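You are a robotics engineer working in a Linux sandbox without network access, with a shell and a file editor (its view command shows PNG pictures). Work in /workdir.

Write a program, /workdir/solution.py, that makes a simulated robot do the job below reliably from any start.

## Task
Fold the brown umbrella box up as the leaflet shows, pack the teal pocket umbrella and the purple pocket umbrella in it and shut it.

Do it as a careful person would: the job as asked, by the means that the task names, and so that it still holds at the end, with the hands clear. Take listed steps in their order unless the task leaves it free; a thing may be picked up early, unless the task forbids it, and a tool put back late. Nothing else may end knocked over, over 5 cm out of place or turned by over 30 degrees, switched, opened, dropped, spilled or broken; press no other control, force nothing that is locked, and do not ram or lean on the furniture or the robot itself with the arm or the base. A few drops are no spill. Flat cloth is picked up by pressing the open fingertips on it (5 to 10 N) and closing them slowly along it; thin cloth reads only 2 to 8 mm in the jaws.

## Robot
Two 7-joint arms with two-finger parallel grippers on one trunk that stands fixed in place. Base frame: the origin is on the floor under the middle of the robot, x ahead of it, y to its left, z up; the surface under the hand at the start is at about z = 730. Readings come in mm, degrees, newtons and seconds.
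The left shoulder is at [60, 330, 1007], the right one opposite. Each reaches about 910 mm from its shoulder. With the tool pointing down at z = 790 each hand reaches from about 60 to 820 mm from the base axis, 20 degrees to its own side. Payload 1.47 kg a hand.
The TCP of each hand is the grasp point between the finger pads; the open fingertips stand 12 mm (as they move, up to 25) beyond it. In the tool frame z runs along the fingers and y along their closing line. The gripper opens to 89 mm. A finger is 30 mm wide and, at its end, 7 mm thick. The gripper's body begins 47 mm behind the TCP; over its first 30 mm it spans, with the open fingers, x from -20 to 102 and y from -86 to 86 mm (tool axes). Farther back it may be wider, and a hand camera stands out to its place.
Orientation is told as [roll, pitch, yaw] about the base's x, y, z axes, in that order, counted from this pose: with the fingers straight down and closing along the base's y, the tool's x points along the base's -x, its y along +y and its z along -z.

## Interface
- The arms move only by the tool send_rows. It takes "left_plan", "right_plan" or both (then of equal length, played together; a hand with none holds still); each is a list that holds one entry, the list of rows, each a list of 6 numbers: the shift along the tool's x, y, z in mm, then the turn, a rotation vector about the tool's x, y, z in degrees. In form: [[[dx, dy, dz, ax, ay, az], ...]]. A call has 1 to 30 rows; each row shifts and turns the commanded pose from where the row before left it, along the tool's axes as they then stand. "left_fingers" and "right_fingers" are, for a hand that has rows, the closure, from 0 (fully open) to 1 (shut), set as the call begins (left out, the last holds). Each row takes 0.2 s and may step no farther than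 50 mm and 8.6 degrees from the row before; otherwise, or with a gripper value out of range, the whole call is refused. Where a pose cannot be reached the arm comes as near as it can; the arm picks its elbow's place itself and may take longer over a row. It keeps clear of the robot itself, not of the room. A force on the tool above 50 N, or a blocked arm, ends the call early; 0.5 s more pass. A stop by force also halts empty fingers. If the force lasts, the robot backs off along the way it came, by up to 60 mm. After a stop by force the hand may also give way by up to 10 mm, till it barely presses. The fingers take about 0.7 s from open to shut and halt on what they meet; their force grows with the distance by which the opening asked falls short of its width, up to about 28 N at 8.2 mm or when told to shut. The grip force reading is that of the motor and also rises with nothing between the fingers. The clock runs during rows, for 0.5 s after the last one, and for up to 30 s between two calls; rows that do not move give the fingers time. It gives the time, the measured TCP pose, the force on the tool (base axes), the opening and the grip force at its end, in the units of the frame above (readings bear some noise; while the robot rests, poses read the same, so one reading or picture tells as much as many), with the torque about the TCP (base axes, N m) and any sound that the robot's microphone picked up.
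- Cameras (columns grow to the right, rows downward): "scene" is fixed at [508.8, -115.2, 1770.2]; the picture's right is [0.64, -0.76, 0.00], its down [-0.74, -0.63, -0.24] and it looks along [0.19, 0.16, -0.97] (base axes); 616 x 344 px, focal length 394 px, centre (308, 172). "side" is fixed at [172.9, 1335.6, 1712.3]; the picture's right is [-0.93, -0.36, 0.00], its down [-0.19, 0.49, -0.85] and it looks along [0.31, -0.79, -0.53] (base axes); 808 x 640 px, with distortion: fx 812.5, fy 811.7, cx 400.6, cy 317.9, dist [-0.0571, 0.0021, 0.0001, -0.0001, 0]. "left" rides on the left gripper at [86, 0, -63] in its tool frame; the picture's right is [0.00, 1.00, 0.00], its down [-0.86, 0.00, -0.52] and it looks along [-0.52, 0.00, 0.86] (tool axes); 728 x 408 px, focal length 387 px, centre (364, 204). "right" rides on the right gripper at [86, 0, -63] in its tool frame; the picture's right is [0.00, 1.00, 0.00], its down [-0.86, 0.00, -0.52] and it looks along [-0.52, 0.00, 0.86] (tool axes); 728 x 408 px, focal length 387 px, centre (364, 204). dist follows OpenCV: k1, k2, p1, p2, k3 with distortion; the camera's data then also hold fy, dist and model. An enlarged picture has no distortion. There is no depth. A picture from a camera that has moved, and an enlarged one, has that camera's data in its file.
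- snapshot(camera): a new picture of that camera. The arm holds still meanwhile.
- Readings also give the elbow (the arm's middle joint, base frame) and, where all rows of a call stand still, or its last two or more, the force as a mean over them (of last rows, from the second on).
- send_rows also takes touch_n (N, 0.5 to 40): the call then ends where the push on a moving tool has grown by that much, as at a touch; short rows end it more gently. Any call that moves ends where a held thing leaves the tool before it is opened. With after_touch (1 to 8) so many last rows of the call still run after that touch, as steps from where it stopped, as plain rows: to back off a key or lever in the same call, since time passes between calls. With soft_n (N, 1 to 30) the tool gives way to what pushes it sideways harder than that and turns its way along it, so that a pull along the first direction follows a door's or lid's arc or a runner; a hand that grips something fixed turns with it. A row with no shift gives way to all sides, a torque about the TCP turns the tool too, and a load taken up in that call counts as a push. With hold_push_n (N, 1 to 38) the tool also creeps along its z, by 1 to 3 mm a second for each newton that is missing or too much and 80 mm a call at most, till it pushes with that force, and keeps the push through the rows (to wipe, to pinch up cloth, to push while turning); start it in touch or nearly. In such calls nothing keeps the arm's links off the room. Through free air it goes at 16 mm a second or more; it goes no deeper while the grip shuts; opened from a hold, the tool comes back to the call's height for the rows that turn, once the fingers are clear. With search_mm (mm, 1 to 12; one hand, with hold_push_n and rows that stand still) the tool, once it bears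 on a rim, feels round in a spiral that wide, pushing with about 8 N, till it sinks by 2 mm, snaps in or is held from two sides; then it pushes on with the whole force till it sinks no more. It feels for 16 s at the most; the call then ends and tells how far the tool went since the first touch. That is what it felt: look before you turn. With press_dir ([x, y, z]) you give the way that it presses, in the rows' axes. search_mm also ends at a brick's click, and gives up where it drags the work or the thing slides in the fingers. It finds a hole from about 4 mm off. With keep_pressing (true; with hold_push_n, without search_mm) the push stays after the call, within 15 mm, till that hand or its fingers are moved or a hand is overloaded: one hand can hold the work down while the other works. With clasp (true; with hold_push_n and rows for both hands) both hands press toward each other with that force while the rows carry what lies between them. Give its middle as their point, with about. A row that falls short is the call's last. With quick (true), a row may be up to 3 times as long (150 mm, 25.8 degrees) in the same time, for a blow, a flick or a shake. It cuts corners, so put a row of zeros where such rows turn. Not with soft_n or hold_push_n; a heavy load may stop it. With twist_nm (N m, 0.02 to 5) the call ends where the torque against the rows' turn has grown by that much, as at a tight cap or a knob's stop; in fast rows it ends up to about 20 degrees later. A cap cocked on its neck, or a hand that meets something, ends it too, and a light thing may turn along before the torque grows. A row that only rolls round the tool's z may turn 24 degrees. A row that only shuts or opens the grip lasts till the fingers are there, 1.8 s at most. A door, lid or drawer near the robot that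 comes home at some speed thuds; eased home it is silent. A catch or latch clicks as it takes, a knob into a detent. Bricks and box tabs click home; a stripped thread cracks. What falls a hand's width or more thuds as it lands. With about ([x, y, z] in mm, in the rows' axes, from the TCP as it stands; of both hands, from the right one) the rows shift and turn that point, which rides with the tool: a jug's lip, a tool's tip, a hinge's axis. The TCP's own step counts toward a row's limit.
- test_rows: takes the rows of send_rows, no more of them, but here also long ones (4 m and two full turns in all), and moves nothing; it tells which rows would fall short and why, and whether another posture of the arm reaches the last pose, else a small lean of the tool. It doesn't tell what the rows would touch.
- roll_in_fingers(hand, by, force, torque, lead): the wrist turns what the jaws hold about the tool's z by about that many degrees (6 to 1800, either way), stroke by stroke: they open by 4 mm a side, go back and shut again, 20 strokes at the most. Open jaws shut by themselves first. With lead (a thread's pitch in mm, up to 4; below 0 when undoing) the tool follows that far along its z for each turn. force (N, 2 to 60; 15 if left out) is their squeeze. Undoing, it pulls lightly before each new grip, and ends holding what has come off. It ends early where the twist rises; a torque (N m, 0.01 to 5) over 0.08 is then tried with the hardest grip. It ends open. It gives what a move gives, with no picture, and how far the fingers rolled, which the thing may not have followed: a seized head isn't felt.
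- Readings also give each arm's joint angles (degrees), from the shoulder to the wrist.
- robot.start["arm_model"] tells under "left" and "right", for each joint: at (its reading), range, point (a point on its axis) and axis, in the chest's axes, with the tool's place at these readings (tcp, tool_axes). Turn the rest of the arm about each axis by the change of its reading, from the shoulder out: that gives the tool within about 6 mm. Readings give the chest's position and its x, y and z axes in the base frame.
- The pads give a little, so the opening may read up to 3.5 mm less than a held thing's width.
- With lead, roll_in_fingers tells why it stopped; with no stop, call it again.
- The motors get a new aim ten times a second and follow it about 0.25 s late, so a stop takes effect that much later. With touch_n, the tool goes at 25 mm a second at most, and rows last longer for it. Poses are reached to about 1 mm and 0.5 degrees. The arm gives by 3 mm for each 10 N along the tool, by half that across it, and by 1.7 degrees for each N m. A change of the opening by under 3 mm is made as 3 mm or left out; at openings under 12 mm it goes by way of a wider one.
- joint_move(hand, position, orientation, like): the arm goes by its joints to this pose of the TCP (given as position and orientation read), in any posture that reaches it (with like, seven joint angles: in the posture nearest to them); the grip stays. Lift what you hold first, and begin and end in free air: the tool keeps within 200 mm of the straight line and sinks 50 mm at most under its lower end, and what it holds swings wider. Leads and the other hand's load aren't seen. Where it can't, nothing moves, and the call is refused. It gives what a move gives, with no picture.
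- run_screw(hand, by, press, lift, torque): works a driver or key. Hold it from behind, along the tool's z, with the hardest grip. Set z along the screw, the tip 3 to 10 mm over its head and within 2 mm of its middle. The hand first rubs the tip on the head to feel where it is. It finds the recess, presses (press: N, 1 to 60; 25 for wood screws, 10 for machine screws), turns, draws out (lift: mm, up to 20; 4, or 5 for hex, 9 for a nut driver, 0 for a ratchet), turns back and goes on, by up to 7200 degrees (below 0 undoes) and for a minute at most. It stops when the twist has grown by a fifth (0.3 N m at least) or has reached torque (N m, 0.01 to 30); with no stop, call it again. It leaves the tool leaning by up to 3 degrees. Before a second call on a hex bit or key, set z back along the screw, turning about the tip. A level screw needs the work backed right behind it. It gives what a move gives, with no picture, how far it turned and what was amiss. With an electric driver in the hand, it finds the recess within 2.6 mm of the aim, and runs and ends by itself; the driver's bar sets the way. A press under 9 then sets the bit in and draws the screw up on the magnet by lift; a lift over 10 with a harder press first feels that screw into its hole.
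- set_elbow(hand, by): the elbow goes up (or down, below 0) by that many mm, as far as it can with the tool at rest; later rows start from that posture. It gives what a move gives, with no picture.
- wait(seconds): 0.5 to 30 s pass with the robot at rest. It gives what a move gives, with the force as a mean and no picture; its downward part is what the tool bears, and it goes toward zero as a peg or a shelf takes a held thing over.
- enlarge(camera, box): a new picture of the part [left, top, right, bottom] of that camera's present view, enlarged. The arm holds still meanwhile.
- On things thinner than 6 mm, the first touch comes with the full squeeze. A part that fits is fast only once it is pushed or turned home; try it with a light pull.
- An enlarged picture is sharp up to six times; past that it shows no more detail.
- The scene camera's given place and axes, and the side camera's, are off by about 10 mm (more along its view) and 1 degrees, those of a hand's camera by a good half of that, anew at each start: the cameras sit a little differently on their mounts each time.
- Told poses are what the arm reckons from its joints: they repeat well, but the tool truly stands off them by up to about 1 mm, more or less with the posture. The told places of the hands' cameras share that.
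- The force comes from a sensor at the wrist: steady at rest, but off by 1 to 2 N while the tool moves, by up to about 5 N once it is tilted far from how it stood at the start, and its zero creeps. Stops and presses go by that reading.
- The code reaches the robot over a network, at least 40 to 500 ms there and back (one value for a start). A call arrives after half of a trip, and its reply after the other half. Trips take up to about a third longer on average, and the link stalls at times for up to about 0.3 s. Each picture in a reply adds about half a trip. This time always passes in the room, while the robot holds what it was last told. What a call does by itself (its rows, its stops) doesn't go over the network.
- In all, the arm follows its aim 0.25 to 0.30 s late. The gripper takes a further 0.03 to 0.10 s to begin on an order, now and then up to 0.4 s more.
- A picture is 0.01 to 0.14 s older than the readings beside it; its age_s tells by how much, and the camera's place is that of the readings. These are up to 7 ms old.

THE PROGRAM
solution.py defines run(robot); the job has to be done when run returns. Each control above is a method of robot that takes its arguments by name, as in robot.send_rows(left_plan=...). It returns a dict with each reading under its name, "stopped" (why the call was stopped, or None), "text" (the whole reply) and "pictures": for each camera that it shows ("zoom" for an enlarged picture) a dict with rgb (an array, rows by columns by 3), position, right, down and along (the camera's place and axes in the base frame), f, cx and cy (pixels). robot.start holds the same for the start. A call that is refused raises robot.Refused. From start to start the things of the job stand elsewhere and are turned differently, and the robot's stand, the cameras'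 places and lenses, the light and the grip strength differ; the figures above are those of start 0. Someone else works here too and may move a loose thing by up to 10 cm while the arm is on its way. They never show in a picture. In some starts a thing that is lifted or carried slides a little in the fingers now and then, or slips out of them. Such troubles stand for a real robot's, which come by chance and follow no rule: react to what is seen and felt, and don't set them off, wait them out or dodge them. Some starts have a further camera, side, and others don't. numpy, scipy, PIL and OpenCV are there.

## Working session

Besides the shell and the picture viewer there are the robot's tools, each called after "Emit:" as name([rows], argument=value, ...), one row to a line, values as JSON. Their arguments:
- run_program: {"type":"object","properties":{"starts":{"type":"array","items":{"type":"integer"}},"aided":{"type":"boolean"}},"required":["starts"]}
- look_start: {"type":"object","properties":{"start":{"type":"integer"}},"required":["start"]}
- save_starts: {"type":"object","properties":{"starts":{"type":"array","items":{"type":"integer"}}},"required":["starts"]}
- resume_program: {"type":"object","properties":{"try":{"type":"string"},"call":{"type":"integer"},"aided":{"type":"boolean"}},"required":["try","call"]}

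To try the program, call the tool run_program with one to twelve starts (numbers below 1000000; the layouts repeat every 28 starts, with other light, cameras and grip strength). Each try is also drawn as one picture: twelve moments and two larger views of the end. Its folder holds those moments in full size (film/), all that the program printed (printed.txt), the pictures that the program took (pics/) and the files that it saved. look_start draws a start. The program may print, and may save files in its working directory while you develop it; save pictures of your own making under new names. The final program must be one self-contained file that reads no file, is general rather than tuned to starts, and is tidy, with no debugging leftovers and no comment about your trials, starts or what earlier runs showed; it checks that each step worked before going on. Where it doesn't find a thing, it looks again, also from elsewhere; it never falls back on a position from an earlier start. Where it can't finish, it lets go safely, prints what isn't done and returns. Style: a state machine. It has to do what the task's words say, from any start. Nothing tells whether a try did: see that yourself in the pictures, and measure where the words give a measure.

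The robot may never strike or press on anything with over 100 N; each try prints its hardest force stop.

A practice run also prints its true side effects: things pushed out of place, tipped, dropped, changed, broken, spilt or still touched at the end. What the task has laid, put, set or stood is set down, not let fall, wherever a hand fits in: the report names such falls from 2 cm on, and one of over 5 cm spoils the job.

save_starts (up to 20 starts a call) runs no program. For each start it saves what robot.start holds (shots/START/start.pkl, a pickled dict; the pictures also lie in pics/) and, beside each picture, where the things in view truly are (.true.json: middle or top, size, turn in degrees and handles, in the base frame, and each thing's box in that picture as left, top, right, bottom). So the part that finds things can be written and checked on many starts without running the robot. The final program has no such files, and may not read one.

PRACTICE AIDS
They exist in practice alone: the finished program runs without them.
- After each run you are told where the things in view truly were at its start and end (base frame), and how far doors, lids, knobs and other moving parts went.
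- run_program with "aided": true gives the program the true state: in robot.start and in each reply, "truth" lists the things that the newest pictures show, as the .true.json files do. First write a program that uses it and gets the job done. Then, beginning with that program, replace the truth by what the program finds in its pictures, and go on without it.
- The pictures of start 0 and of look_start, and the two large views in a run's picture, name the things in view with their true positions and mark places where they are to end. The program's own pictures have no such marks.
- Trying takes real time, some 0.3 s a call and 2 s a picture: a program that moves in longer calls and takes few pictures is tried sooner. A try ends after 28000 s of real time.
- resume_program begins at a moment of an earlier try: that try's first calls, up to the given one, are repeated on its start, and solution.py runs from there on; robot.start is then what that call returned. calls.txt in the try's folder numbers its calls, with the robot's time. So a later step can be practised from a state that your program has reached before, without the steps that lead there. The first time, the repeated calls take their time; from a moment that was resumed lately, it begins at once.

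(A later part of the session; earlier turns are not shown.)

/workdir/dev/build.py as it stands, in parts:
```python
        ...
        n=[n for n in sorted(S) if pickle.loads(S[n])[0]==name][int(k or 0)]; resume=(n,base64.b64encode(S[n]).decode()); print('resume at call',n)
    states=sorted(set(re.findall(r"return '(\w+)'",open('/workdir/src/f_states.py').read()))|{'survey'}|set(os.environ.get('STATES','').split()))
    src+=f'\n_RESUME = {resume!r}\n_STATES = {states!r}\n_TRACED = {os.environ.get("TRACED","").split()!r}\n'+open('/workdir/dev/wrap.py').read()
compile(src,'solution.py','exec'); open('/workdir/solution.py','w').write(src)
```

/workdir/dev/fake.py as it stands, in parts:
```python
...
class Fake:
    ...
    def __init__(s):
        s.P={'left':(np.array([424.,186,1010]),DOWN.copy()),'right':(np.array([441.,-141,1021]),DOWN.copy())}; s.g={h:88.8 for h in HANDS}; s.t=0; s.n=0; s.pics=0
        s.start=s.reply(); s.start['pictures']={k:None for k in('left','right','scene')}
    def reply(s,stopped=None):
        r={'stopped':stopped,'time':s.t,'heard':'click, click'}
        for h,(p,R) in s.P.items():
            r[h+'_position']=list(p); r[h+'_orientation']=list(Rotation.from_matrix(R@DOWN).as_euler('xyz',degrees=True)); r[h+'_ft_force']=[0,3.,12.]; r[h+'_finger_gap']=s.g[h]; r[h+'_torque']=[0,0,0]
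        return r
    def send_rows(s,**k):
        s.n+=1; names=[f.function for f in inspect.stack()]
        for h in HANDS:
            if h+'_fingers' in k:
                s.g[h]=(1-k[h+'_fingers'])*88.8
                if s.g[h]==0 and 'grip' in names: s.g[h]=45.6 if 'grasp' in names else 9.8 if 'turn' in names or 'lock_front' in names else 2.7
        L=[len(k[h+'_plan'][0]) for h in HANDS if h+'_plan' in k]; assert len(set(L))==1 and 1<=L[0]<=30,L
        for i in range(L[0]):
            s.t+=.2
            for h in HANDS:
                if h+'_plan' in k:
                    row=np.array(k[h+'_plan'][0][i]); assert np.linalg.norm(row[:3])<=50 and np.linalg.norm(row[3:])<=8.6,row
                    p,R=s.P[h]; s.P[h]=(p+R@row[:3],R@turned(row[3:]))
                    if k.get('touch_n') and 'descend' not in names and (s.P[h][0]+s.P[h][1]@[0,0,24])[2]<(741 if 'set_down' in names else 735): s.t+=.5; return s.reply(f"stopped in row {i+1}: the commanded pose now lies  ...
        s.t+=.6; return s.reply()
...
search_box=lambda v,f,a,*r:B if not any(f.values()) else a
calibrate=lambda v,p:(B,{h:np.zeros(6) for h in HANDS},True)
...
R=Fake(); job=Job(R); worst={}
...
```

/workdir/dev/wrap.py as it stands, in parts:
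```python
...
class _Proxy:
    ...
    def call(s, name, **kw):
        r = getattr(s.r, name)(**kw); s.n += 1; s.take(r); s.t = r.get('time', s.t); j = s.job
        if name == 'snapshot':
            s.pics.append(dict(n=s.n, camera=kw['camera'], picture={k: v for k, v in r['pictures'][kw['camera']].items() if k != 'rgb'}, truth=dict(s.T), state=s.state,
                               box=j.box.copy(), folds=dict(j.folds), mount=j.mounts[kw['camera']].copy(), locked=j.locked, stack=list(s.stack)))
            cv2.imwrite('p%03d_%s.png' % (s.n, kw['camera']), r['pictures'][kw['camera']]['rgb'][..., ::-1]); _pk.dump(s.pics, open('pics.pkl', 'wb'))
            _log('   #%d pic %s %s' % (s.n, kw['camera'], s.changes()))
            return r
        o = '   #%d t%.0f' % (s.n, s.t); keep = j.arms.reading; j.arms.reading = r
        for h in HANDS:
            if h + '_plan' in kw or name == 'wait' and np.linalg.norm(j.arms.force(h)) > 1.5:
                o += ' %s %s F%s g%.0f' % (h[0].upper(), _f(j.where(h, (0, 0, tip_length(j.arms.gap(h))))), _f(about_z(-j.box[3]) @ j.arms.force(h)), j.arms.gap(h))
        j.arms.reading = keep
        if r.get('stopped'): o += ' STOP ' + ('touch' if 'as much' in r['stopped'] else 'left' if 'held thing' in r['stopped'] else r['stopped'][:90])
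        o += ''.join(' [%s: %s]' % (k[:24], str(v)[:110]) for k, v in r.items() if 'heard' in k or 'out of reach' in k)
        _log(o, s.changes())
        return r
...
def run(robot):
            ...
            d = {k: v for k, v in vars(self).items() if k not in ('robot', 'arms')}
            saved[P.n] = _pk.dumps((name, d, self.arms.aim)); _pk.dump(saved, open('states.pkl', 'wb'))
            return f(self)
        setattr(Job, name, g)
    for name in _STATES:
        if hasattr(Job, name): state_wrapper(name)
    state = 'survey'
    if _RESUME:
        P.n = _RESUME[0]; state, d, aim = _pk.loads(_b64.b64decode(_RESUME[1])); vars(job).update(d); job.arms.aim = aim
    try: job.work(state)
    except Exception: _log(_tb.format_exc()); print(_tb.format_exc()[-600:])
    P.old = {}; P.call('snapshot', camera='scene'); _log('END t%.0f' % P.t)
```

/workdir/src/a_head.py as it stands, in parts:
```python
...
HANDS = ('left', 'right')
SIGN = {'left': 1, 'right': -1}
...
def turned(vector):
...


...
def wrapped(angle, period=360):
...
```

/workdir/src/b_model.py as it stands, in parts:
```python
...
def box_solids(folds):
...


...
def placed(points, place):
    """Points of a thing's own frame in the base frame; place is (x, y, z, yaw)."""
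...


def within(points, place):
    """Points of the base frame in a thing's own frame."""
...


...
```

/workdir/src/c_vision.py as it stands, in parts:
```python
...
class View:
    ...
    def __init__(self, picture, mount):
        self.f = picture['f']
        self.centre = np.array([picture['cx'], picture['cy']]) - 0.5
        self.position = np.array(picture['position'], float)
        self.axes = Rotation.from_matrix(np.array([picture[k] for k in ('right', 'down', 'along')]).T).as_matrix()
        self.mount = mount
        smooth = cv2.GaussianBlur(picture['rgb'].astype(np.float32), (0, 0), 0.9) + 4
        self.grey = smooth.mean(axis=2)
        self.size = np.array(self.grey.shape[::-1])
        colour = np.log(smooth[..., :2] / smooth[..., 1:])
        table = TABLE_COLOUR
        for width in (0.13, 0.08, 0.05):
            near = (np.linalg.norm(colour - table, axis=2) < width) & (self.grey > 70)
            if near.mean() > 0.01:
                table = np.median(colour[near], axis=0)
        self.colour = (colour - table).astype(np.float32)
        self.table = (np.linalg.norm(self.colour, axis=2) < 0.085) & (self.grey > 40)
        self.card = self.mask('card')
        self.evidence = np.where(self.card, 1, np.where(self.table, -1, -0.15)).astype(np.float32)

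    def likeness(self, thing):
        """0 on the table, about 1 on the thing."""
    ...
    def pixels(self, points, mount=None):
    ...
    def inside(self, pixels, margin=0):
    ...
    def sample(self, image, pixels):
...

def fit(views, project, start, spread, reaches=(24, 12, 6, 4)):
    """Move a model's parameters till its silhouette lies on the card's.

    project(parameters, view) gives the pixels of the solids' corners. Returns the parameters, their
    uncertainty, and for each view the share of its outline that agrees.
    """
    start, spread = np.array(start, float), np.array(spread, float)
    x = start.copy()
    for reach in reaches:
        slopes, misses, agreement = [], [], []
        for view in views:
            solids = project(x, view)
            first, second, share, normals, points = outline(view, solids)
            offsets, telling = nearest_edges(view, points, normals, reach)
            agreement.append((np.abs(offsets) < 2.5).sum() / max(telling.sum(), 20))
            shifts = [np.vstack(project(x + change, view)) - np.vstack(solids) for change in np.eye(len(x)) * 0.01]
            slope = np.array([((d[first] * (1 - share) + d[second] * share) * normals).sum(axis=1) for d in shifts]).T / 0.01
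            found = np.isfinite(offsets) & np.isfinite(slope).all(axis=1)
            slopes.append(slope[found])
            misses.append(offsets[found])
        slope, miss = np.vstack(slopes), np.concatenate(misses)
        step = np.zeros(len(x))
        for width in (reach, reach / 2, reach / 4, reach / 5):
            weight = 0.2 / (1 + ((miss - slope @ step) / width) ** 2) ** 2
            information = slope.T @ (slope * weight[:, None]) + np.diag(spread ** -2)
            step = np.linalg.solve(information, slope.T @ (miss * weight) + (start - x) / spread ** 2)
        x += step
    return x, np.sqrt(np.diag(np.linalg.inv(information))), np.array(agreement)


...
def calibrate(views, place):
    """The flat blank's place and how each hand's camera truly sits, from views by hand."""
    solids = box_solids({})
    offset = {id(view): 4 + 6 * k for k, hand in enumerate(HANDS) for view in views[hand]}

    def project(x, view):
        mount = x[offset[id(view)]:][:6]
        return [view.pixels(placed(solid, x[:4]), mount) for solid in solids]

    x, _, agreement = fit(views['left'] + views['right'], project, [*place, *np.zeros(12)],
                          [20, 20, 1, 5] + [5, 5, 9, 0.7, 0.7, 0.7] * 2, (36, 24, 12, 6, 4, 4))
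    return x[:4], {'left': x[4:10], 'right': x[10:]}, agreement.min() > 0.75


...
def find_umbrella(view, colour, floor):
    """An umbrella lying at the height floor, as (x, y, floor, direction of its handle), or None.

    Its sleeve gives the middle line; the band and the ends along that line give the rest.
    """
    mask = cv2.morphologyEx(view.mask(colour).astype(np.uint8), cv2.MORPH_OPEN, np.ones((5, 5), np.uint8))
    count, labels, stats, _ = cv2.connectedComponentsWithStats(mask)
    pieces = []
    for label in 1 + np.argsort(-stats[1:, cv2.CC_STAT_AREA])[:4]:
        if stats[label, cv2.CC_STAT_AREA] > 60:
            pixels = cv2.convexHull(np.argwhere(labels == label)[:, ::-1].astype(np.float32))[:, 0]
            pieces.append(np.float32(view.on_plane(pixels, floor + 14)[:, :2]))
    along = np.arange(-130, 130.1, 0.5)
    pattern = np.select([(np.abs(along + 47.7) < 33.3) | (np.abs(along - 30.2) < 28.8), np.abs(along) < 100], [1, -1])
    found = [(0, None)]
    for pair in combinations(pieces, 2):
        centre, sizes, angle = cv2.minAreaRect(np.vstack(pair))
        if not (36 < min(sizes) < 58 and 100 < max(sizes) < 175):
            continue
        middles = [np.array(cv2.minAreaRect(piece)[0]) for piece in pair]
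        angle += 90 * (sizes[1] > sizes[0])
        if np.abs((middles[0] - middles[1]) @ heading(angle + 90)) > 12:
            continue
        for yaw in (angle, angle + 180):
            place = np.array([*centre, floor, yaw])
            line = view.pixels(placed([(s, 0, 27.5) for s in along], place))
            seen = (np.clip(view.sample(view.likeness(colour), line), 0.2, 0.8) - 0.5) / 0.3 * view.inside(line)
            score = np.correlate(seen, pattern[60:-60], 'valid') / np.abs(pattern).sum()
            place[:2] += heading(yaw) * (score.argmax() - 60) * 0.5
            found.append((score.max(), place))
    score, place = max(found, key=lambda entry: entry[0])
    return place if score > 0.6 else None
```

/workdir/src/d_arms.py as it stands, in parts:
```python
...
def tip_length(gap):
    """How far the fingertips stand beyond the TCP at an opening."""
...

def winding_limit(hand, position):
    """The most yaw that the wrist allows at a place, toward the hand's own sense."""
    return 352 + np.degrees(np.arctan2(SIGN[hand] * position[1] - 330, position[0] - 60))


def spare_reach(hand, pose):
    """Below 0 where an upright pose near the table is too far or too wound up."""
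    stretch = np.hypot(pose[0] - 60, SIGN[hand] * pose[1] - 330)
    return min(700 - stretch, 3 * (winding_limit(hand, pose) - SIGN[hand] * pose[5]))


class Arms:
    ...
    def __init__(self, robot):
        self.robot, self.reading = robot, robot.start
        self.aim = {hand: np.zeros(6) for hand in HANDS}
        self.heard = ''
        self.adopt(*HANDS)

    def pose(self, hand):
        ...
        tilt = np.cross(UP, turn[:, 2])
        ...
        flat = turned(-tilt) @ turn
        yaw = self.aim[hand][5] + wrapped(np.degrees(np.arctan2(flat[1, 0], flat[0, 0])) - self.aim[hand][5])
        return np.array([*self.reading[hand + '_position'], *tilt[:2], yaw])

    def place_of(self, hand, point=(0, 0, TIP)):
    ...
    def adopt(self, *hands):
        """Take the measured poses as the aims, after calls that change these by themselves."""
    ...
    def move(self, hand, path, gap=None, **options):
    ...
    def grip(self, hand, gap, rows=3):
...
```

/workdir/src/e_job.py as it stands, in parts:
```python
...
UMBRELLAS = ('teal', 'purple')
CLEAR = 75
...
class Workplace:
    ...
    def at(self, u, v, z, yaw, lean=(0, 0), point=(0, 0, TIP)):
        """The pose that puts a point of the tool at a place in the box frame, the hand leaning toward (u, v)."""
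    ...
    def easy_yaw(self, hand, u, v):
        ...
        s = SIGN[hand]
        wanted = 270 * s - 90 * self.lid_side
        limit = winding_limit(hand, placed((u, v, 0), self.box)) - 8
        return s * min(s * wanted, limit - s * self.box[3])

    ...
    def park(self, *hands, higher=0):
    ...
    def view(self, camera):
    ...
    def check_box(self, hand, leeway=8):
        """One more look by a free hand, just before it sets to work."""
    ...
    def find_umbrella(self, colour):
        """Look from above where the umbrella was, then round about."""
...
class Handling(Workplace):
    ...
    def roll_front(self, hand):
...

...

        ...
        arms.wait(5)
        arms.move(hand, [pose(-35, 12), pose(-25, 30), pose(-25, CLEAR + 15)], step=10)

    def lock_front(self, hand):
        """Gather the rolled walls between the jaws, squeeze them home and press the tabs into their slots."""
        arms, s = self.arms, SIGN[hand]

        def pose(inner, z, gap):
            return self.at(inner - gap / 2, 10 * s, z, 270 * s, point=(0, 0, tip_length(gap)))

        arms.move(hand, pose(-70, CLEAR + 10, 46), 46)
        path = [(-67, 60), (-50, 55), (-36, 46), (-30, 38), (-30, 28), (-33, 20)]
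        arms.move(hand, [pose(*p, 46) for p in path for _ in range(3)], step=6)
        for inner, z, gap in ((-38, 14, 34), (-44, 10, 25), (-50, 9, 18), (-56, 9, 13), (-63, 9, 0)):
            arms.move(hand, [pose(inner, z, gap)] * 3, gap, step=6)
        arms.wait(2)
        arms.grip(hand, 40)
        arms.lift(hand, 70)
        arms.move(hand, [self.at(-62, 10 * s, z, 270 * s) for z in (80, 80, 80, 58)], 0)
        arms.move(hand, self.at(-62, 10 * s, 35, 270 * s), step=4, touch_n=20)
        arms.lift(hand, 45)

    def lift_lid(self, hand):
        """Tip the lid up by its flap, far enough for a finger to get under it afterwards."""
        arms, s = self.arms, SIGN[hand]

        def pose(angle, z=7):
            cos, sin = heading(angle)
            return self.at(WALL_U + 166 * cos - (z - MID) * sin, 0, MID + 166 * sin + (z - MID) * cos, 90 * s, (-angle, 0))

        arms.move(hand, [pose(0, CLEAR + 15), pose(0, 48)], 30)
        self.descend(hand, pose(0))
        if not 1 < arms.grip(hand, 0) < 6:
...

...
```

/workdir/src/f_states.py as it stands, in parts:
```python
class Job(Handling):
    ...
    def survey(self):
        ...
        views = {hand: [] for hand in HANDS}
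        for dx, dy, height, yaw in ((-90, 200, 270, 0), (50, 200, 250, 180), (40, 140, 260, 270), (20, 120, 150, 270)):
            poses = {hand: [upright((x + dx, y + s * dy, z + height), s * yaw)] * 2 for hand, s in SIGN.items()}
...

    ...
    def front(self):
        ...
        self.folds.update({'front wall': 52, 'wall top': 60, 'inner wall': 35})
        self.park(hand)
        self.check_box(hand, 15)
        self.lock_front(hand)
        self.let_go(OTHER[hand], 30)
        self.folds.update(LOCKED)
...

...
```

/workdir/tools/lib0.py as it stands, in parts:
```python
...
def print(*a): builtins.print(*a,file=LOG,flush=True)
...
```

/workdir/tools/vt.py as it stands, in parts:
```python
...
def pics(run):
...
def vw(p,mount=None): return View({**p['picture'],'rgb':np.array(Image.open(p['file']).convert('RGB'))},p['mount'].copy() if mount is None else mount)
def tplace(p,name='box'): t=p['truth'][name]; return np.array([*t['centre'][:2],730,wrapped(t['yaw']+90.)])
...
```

View /workdir/view/a.png

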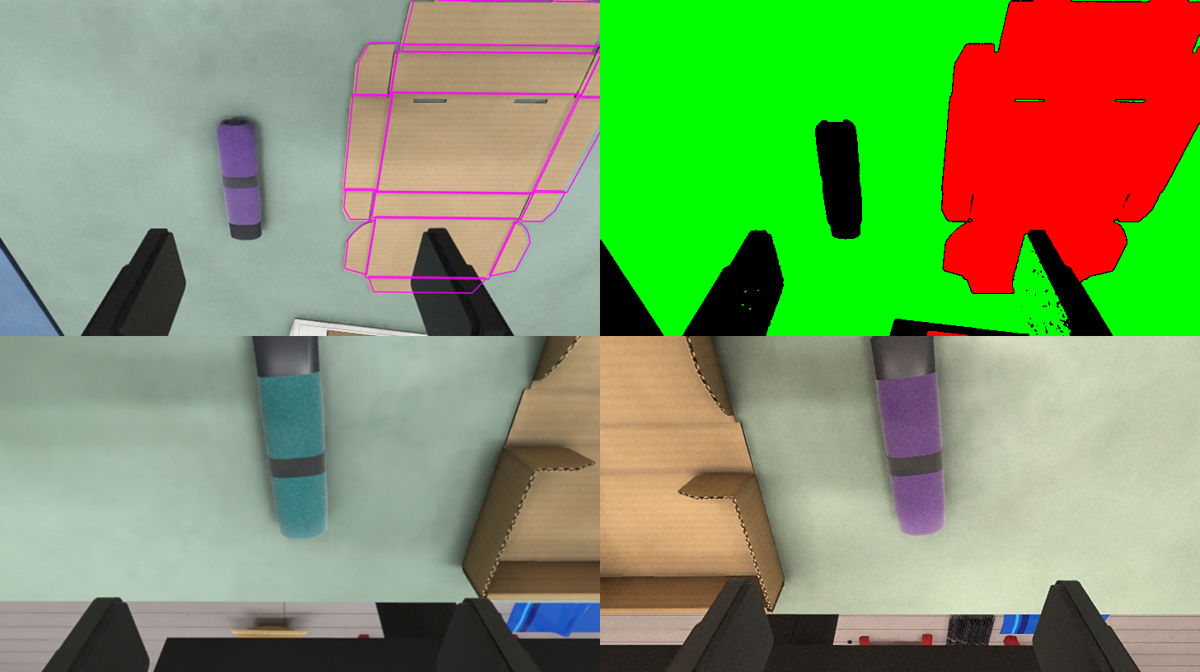

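```bash
cd /workdir && python3 - <<'E'
p='src/c_vision.py'; s=open(p).read()
s=s.replace('''        self.table = (np.linalg.norm(self.colour, axis=2) < 0.085) & (self.grey > 40)
''','''        bright = np.percentile(self.grey[near], 80) if near.any() else 150
        self.table = (np.linalg.norm(self.colour, axis=2) < 0.085) & (self.grey > 0.36 * bright)
''')
s=s.replace("(36, 24, 12, 6, 4, 4))","(36, 30, 24, 18, 12, 12, 8, 8, 6, 4, 4))")
s=s.replace("reaches=(24, 12, 6, 4)","reaches=(24, 16, 10, 6, 4)")
a=s.index("    along = np.arange(-130, 130.1, 0.5)"); b=s.index("    found = [(0, None)]")
s=s[:a]+'''    along = np.arange(-130, 130.1, 0.5)
    sleeve = np.select([along < -62, along < -14.5, along < 1.5, along < 59, along < 80], [0, 1, -1, 1, -1])[60:-60]
    handle = np.select([along < -92, along < 62, along < 80], [-1, 0, 1])[60:-60] / 3
    bare = ~(view.table | view.card)
'''+s[b:]
s=s.replace('''            score = np.correlate(seen, pattern[60:-60], 'valid') / np.abs(pattern).sum()
''','''            score = (np.correlate(seen, sleeve, 'valid') + np.correlate(view.sample(bare, line), handle, 'valid')) / 300
''')
s=s.replace("the band and the ends along that line give the rest","the band and the dark handle along that line give the rest")
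open(p,'w').write(s)

p='src/d_arms.py'; s=open(p).read()
s=s.replace('''def winding_limit(hand, position):
    """The most yaw that the wrist allows at a place, toward the hand's own sense."""
    return 352 + np.degrees(np.arctan2(SIGN[hand] * position[1] - 330, position[0] - 60))
''','''def mid_winding(hand, position):
    """The yaw, in the hand's own sense, at which the wrist's last joint is in the middle of its range."""
    return 180 + np.degrees(np.arctan2(SIGN[hand] * position[1] - 330, position[0] - 60))
''').replace("3 * (winding_limit(hand, pose) - SIGN[hand] * pose[5])","3 * (mid_winding(hand, pose) + 172 - SIGN[hand] * pose[5])")
s=s.replace('''        yaw = self.aim[hand][5] + wrapped(np.degrees(np.arctan2(flat[1, 0], flat[0, 0])) - self.aim[hand][5])
        return np.array([*self.reading[hand + '_position'], *tilt[:2], yaw])
''','''        position = self.reading[hand + '_position']
        wound = SIGN[hand] * (mid_winding(hand, position) + self.reading[hand + '_joint angles'][6])
        return np.array([*position, *tilt[:2], wound + wrapped(np.degrees(np.arctan2(flat[1, 0], flat[0, 0])) - wound)])
''').replace("self.aim = {hand: np.zeros(6) for hand in HANDS}\n        self.heard = ''\n        self.adopt(*HANDS)","self.aim = {hand: self.pose(hand) for hand in HANDS}\n        self.heard = ''")
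open(p,'w').write(s)

p='src/e_job.py'; s=open(p).read()
s=s.replace("limit = winding_limit(hand, placed((u, v, 0), self.box)) - 8","limit = mid_winding(hand, placed((u, v, 0), self.box)) + 164")
a=s.index("    def lock_front"); b=s.index("    def lift_lid")
s=s[:a]+'''    def lock_front(self, hand):
        """Gather the rolled walls between the jaws, squeeze them home and press the tabs into their slots.

        The tabs scrape over the base and the pads' friction holds them down on it. So the hand leans in
        before it squeezes and straightens as it does, which lifts the inner wall.
        """
        arms, s = self.arms, SIGN[hand]

        def pose(inner, z, gap, lean=0):
            return self.at(inner - gap / 2, 28 * s, z, 270 * s, (lean, 0), (0, 0, tip_length(gap)))

        arms.move(hand, [pose(-70, CLEAR + 5, 50)] * 2, 50)
        arms.move(hand, [pose(*p, 50) for p in ((-67, 60), (-50, 54), (-42, 44), (-41, 35), (-41, 35))], step=4)
        for inner, z, gap in ((-41, 33, 40), (-40, 30, 31)):
            arms.move(hand, [pose(inner, z, gap)] * 2, gap)
        arms.move(hand, [pose(-39, 22, 31), pose(-41, 15, 31, 4)], step=3, turn=2)
        for _ in range(3):
            arms.move(hand, [pose(-43, 8.5, 31, 9)] * 3, 31, step=3, turn=2)
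            arms.move(hand, [pose(-49, 9, 22, 9)] * 2, 0)
            arms.move(hand, [pose(-57, 9.5, 14, 0), pose(-60, 9.5, 10, -2)] + [pose(-60, 9.5, 10, 0)] * 5, step=2, turn=1.5)
            if arms.gap(hand) < 14:
                break
        arms.move(hand, [pose(-43, 10, 40)] * 3, 40)
        arms.move(hand, [pose(-43, 60, 40), self.at(-62, 40 * s, 62, 270 * s)], step=25)
        arms.grip(hand, 0, 4)
        arms.move(hand, self.at(-62, 40 * s, 35, 270 * s), step=4, touch_n=20)
        arms.move(hand, [self.at(-62, 40 * s, 65, 270 * s), self.at(-62, 70 * s, 90, 270 * s)])

'''+s[b:]
s=s.replace("[pose(-35, 12), pose(-25, 30), pose(-25, CLEAR + 15)]","[pose(-35, 12), pose(-25, 30), pose(-25, CLEAR + 5)]")
open(p,'w').write(s)

p='src/f_states.py'; s=open(p).read()
s=s.replace("((-90, 200, 270, 0), (50, 200","((-90, 160, 270, 5), (50, 200")
s=s.replace('''        self.park(hand)
        self.check_box(hand, 15)
        self.lock_front(hand)
''','''        return 'lock'

    def lock(self):
        hand = 'left'
        self.park(hand)
        self.check_box(hand, 15)
        self.lock_front(hand)
''')
open(p,'w').write(s)
p='dev/fake.py'; s=open(p).read()
s=s.replace("r[h+'_torque']=[0,0,0]","r[h+'_torque']=[0,0,0]; r[h+'_joint angles']=[0]*6+[SIGN[h]*s.w[h]-mid_winding(h,p)]").replace("s.t=0; s.n=0;","s.w={h:0. for h in HANDS}; s.t=0; s.n=0;").replace("s.P[h]=(p+R@row[:3],R@turned(row[3:]))","s.P[h]=(p+R@row[:3],R@turned(row[3:])); s.w[h]+=(R@row[3:])[2]")
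open(p,'w').write(s)
p='dev/wrap.py'; s=open(p).read()
s=s.replace("j.arms.gap(h))\n        j.arms.reading = keep","j.arms.gap(h)) + ('/%.0fN' % r[h + '_finger_force'] if 'lock_front' in s.stack else '')\n        j.arms.reading = keep")
s=s.replace("vars(job).update(d); job.arms.aim = aim","vars(job).update(d); job.arms.aim = aim or job.arms.aim")
open(p,'w').write(s)
E
python3 dev/fake.py 3; cat > /tmp/t5.py <<'E'
exec(open('/workdir/tools/vt.py').read())
import time
for r in ('031_start6','031_start0','031_start3','031_start14'):
    P=pics(r); V={h:[vw(p,np.zeros(6)) for p in P[:8] if p['camera']==h] for h in HANDS}; T=tplace(P[0])
    s=search_box(V['left']+V['right'],{},T+[20,-10,0,7],150,45)
    for d in ([0,0,0,0],[8,-6,0,3]):
        t=time.time(); x,m,ok=calibrate(V,s+d); print(r,x-T,m['left'],m['right'],ok,'%.1fs'%(time.time()-t))
    o=''
    for p in P[:8]+[p for p in P if 'find_umbrella' in p['stack'] or p['state']=='pack']:
        for c in UMBRELLAS:
            if p['camera']=='scene': continue
            u=find_umbrella(vw(p,m[p['camera']]),c,730)
            if u is not None: e=within(np.r_[u[:2],730],tplace(p,c)); o+=' %d%s %.1f,%.1f/%.0f'%(p['n'],c[0],e[0],e[1],wrapped(u[3]-tplace(p,c)[3]))
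    print(o)
E
python3 /tmp/t5.py
```

```text
3 t 523 calls 229 pics 62 left -1 [('teal', 'turn')] {}
031_start6 [-2.24 -0.56 -0.12 -0.69] [  0.78  -2.95 -10.58  -0.1    0.29   0.4 ] [  2.19  -1.61 -10.16  -0.5   -0.54   0.5 ] False 1.8s
031_start6 [-2.19 -0.51 -0.12 -0.67] [  0.75  -3.   -10.59  -0.1    0.3    0.38] [  2.12  -1.6  -10.1   -0.5   -0.54   0.49] False 1.8s
 2t -4.7,-1.9/-1 3p -4.3,-3.8/0 5t -4.4,0.7/-1 6p -7.6,-0.6/0 8p -7.3,3.0/-0
031_start0 [0.23 0.48 0.12 0.01] [3.54 2.71 5.25 0.26 0.6  0.21] [-2.66 -6.35 -1.26 -0.45  0.07 -0.02] True 1.6s
031_start0 [0.23 0.48 0.12 0.01] [3.53 2.71 5.25 0.26 0.6  0.21] [-2.66 -6.36 -1.26 -0.45  0.07 -0.02] True 1.6s
 2t -2.8,0.7/-0 3p -2.0,-3.9/-1 5t -1.9,0.6/-1 6p -5.6,0.5/-1
031_start3 [-0.85  0.05  0.05 -0.1 ] [-1.39 -4.46 -2.   -0.06  0.19 -0.56] [-4.61  0.29 -1.29  0.16 -0.08 -0.55] True 1.6s
031_start3 [-0.85  0.05  0.05 -0.09] [-1.39 -4.46 -2.   -0.06  0.2  -0.56] [-4.62  0.28 -1.29  0.16 -0.08 -0.55] True 1.6s
 2t -5.6,1.5/1 3p -2.8,-0.6/0 5t -5.8,1.3/1 6p -5.1,0.5/0
031_start14 [-1.5  -0.8   0.31  0.12] [-0.46 -2.19 17.82 -0.36  0.37 -0.17] [-0.76 -0.44  6.58 -0.48 -0.17 -0.43] True 1.8s
031_start14 [-1.5  -0.8   0.31  0.13] [-0.47 -2.19 17.82 -0.36  0.37 -0.17] [-0.76 -0.45  6.59 -0.48 -0.17 -0.43] True 1.8s
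 2t -4.4,-0.4/1 3p -3.9,-0.5/0 5t -5.9,1.5/1 6p -4.7,-0.8/1 8p -5.2,10.1/-7 180t -5.8,1.8/0 182p -4.6,-0.3/0 240p -4.5,1.6/0 242t -19.7,1.6/-180
```

```bash
cd /workdir && sed -i 's/\[along < -62, along < -14.5, along < 1.5, along < 59, along < 80\]/[along < -62, along < -18, along < -2, along < 55.5, along < 78]/; s/\[along < -92, along < 62, along < 80\]/[along < -92, along < 58, along < 78]/' src/c_vision.py && cat > /tmp/t6.py <<'E'
exec(open('/workdir/tools/vt.py').read())
S=box_solids({})
for r in ('031_start6','031_start14'):
    P=pics(r); T=tplace(P[0]); V={h:[vw(p,np.zeros(6)) for p in P[:8] if p['camera']==h] for h in HANDS}
    x,m,ok=calibrate(V,T)
    for p in P[:8]:
        v=vw(p,m[p['camera']]); y,sd,ag=fit([v],lambda y,v:[v.pixels(placed(s,[y[0],y[1],x[2],y[2]])) for s in S],x[[0,1,3]],[20,20,5]); print(p['n'],p['camera'],y-T[[0,1,3]],ag,p['picture']['age_s'])
p=[p for p in P if p['n']==242][0]; v=vw(p); pl=tplace(p,'teal'); s=np.arange(-110,110,4.)
line=v.pixels(placed([(a,0,27.5) for a in s],pl))
print(np.round(v.sample(v.likeness('teal'),line),1)); print(''.join('T' if a>.5 else 'C' if b>.5 else '.' for a,b in zip(v.sample(v.table,line),v.sample(v.card,line))), v.inside(line).sum(), find_umbrella(v,'teal',730)-pl)
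E
python3 /tmp/t6.py
```

```text
2 left [-2.25 -0.65 -0.66] [1.] 0.07
3 right [-0.96 -4.08 -0.64] [0.94] 0.07
5 left [-3.76  0.93 -0.85] [0.99] 0.069
6 right [-4.86 -0.44 -0.74] [0.99] 0.082
8 left [-2.4  -0.53 -0.71] [1.] 0.077
9 right [-2.03 -0.69 -0.7 ] [1.] 0.091
11 left [-2.1  -0.59 -0.67] [1.] 0.093
12 right [-2.49 -0.57 -0.65] [1.] 0.073
2 left [-0.23 -0.39  0.19] [1.] 0.041
3 right [-1.66 -1.04  0.12] [1.] 0.038
5 left [-2.54  1.24 -0.09] [0.98] 0.045
6 right [-2.63 -1.41  0.16] [1.] 0.036
8 left [-1.43 -0.6   0.05] [1.] 0.025
9 right [-1.64 -0.69  0.1 ] [1.] 0.028
11 left [-1.5  -0.74  0.13] [1.] 0.029
12 right [-1.41 -0.87  0.11] [1.] 0.046
[-0.  -0.  -0.  -0.  -0.  -0.  -0.   0.2  0.6  0.8  0.9  1.   1.1  1.1  1.2  1.2  1.2  1.3  1.3  1.3  1.3  1.3  1.1 -0.1 -0.1 -0.1  0.2  1.1  1.1  1.   1.   1.   1.1  1.1  1.1  1.2  1.2  1.2  1.2
  1.1  1.1 -0.1 -0.1  0.   0.   0.   0.   0.   0.   0.   0.   0.   0.   0.   0. ]
TTTTTTT................................................ 43 [-23.31  -0.42   0.   180.29]
```

```bash
cd /workdir; ls; wc -l src/*.py; cat src/a_head.py src/b_model.py
```

```text
dev
exp.py
exp_side.py
pics
runs
shots
solution.py
src
start0
tools
view
   41 src/a_head.py
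   95 src/b_model.py
  254 src/c_vision.py
  143 src/d_arms.py
  350 src/e_job.py
  246 src/f_states.py
 1129 total
"""Fold the umbrella box, pack both umbrellas and shut it.

Box frame: origin under the middle of the base, u toward the lid, v to its left, z up.
Lengths are in mm, angles in degrees, forces in N.
"""
import re
from collections import Counter
from itertools import combinations

import cv2
import numpy as np
from numpy.lib.stride_tricks import sliding_window_view
from scipy.ndimage import map_coordinates
from scipy.spatial.transform import Rotation

HANDS = ('left', 'right')
SIGN = {'left': 1, 'right': -1}
OTHER = {'left': 'right', 'right': 'left'}
UP = np.array([0.0, 0.0, 1.0])


class Trouble(Exception):
    """A step did not work out."""


def turned(vector):
    return Rotation.from_rotvec(vector, degrees=True).as_matrix()


def about_z(angle):
    return turned([0, 0, angle])


def heading(angle):
    return np.array([np.cos(np.radians(angle)), np.sin(np.radians(angle))])


def wrapped(angle, period=360):
    return (angle + period / 2) % period - period / 2


# ---------------------------------------------------------------- shapes

CARD = 2.6
MID = CARD / 2
SIDE_V, EAR_U, WALL_U, WING_V, FLAP_U = 101.5, 63.2, 66.6, 97.0, 232.6
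WALL_HEIGHT = 45.5


def mirrored(half):
    return half + [(u, -v) for u, v in reversed(half)]


def blank():
    """The panels, parents first: (parent, point on the crease, way to the free edge, outline)."""
    panels = {
        'base': (None, None, None, mirrored([(-WALL_U, SIDE_V), (WALL_U, SIDE_V)])),
        'front wall': ('base', (-WALL_U, 0), (-1, 0), mirrored([(-109.5, 102.8), (-WALL_U, 102.8)])),
        'wall top': ('front wall', (-109.5, 0), (-1, 0), mirrored([(-116.5, 99), (-109.5, 99)])),
        'inner wall': ('wall top', (-116.5, 0), (-1, 0), mirrored([(-156, 95.7), (-116.5, 98.7)])),
        'back wall': ('base', (WALL_U, 0), (1, 0), mirrored([(WALL_U, 102), (109.7, 102)])),
        'lid': ('back wall', (109.7, 0), (1, 0), mirrored([(109.7, WING_V), (FLAP_U, WING_V)])),
        'flap': ('lid', (FLAP_U, 0), (1, 0), mirrored([(FLAP_U, 92), (267, 80.5)])),
    }
    for hand, s in SIGN.items():
        def flipped(outline):
            return [(u, s * v) for u, v in outline]
        side = hand + ' side'
        panels[side] = ('base', (0, s * SIDE_V), (0, s), flipped(
            [(-63.8, SIDE_V), (-63.8, 144.5), (63.8, 144.5), (63.8, SIDE_V)]))
        panels[hand + ' front ear'] = (side, (-EAR_U, 0), (-1, 0), flipped(
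            [(-EAR_U, 104.5), (-117.7, 104.5), (-117.7, 132.5), (-99, 142), (-EAR_U, 142)]))
        panels[hand + ' back ear'] = (side, (EAR_U, 0), (1, 0), flipped(
            [(EAR_U, 104.5), (113, 104.5), (113, 132.5), (94, 142), (EAR_U, 142)]))
        panels[hand + ' wing'] = ('lid', (0, s * WING_V), (0, s), flipped(
            [(116, WING_V), (117, 104), (122, 111), (130, 118), (140, 124.5), (154, 131.3), (212.5, 131.3),
             (225.5, WING_V)]))
        panels[hand + ' tab'] = ('inner wall', None, None, flipped(
            [(-156, 39), (-159, 41), (-159, 71.5), (-156, 73.5)]))
    return panels


PANELS = blank()


def panel_frames(folds):
    """Where each panel lies in the box frame, as (rotation, shift) of its flat outline."""
    frames = {None: (np.eye(3), np.zeros(3))}
    for name, (parent, point, way, _) in PANELS.items():
        axes, shift = frames[parent]
        if folds.get(name):
            pivot = np.array([*point, MID])
            bend = turned(np.array([way[1], -way[0], 0]) * folds[name])
            axes, shift = axes @ bend, shift + axes @ (pivot - bend @ pivot)
        frames[name] = axes, shift
    return frames


def box_solids(folds):
    frames = panel_frames(folds)
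    return [np.array([(u, v, z) for z in (0, CARD) for u, v in panel[3]]) @ frames[name][0].T + frames[name][1]
            for name, panel in PANELS.items()]


def box_points(folds):
    """Points spread evenly over the card."""
    frames, points = panel_frames(folds), []
    for name, panel in PANELS.items():
        corners = np.float32(panel[3])
        grid = np.mgrid[-155:270:10, -145:150:10].reshape(2, -1).T
        flat = [(u, v, MID) for u, v in grid.tolist() if cv2.pointPolygonTest(corners, (u, v), False) > 0]
        points.append(np.reshape(flat, (-1, 3)) @ frames[name][0].T + frames[name][1])
    return np.vstack(points)


def placed(points, place):
    """Points of a thing's own frame in the base frame; place is (x, y, z, yaw)."""
    return np.asarray(points, float) @ about_z(place[3]).T + place[:3]


def within(points, place):
    """Points of the base frame in a thing's own frame."""
    return (np.asarray(points, float) - place[:3]) @ about_z(place[3])


def patch(u_range, v_range):
    return np.array([(u, v, 0) for u in u_range for v in v_range], float)


def clearance(zones, umbrella):
    """The least distance between an umbrella and convex zones on the table; below 0 where they overlap."""
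    rim = placed(patch(np.linspace(-85, 85, 18), (-23, 0, 23)), umbrella)[:, :2].tolist()
    hulls = [cv2.convexHull(np.float32(zone[:, :2])) for zone in zones]
    return -max(cv2.pointPolygonTest(hull, point, True) for hull in hulls for point in rim)
```

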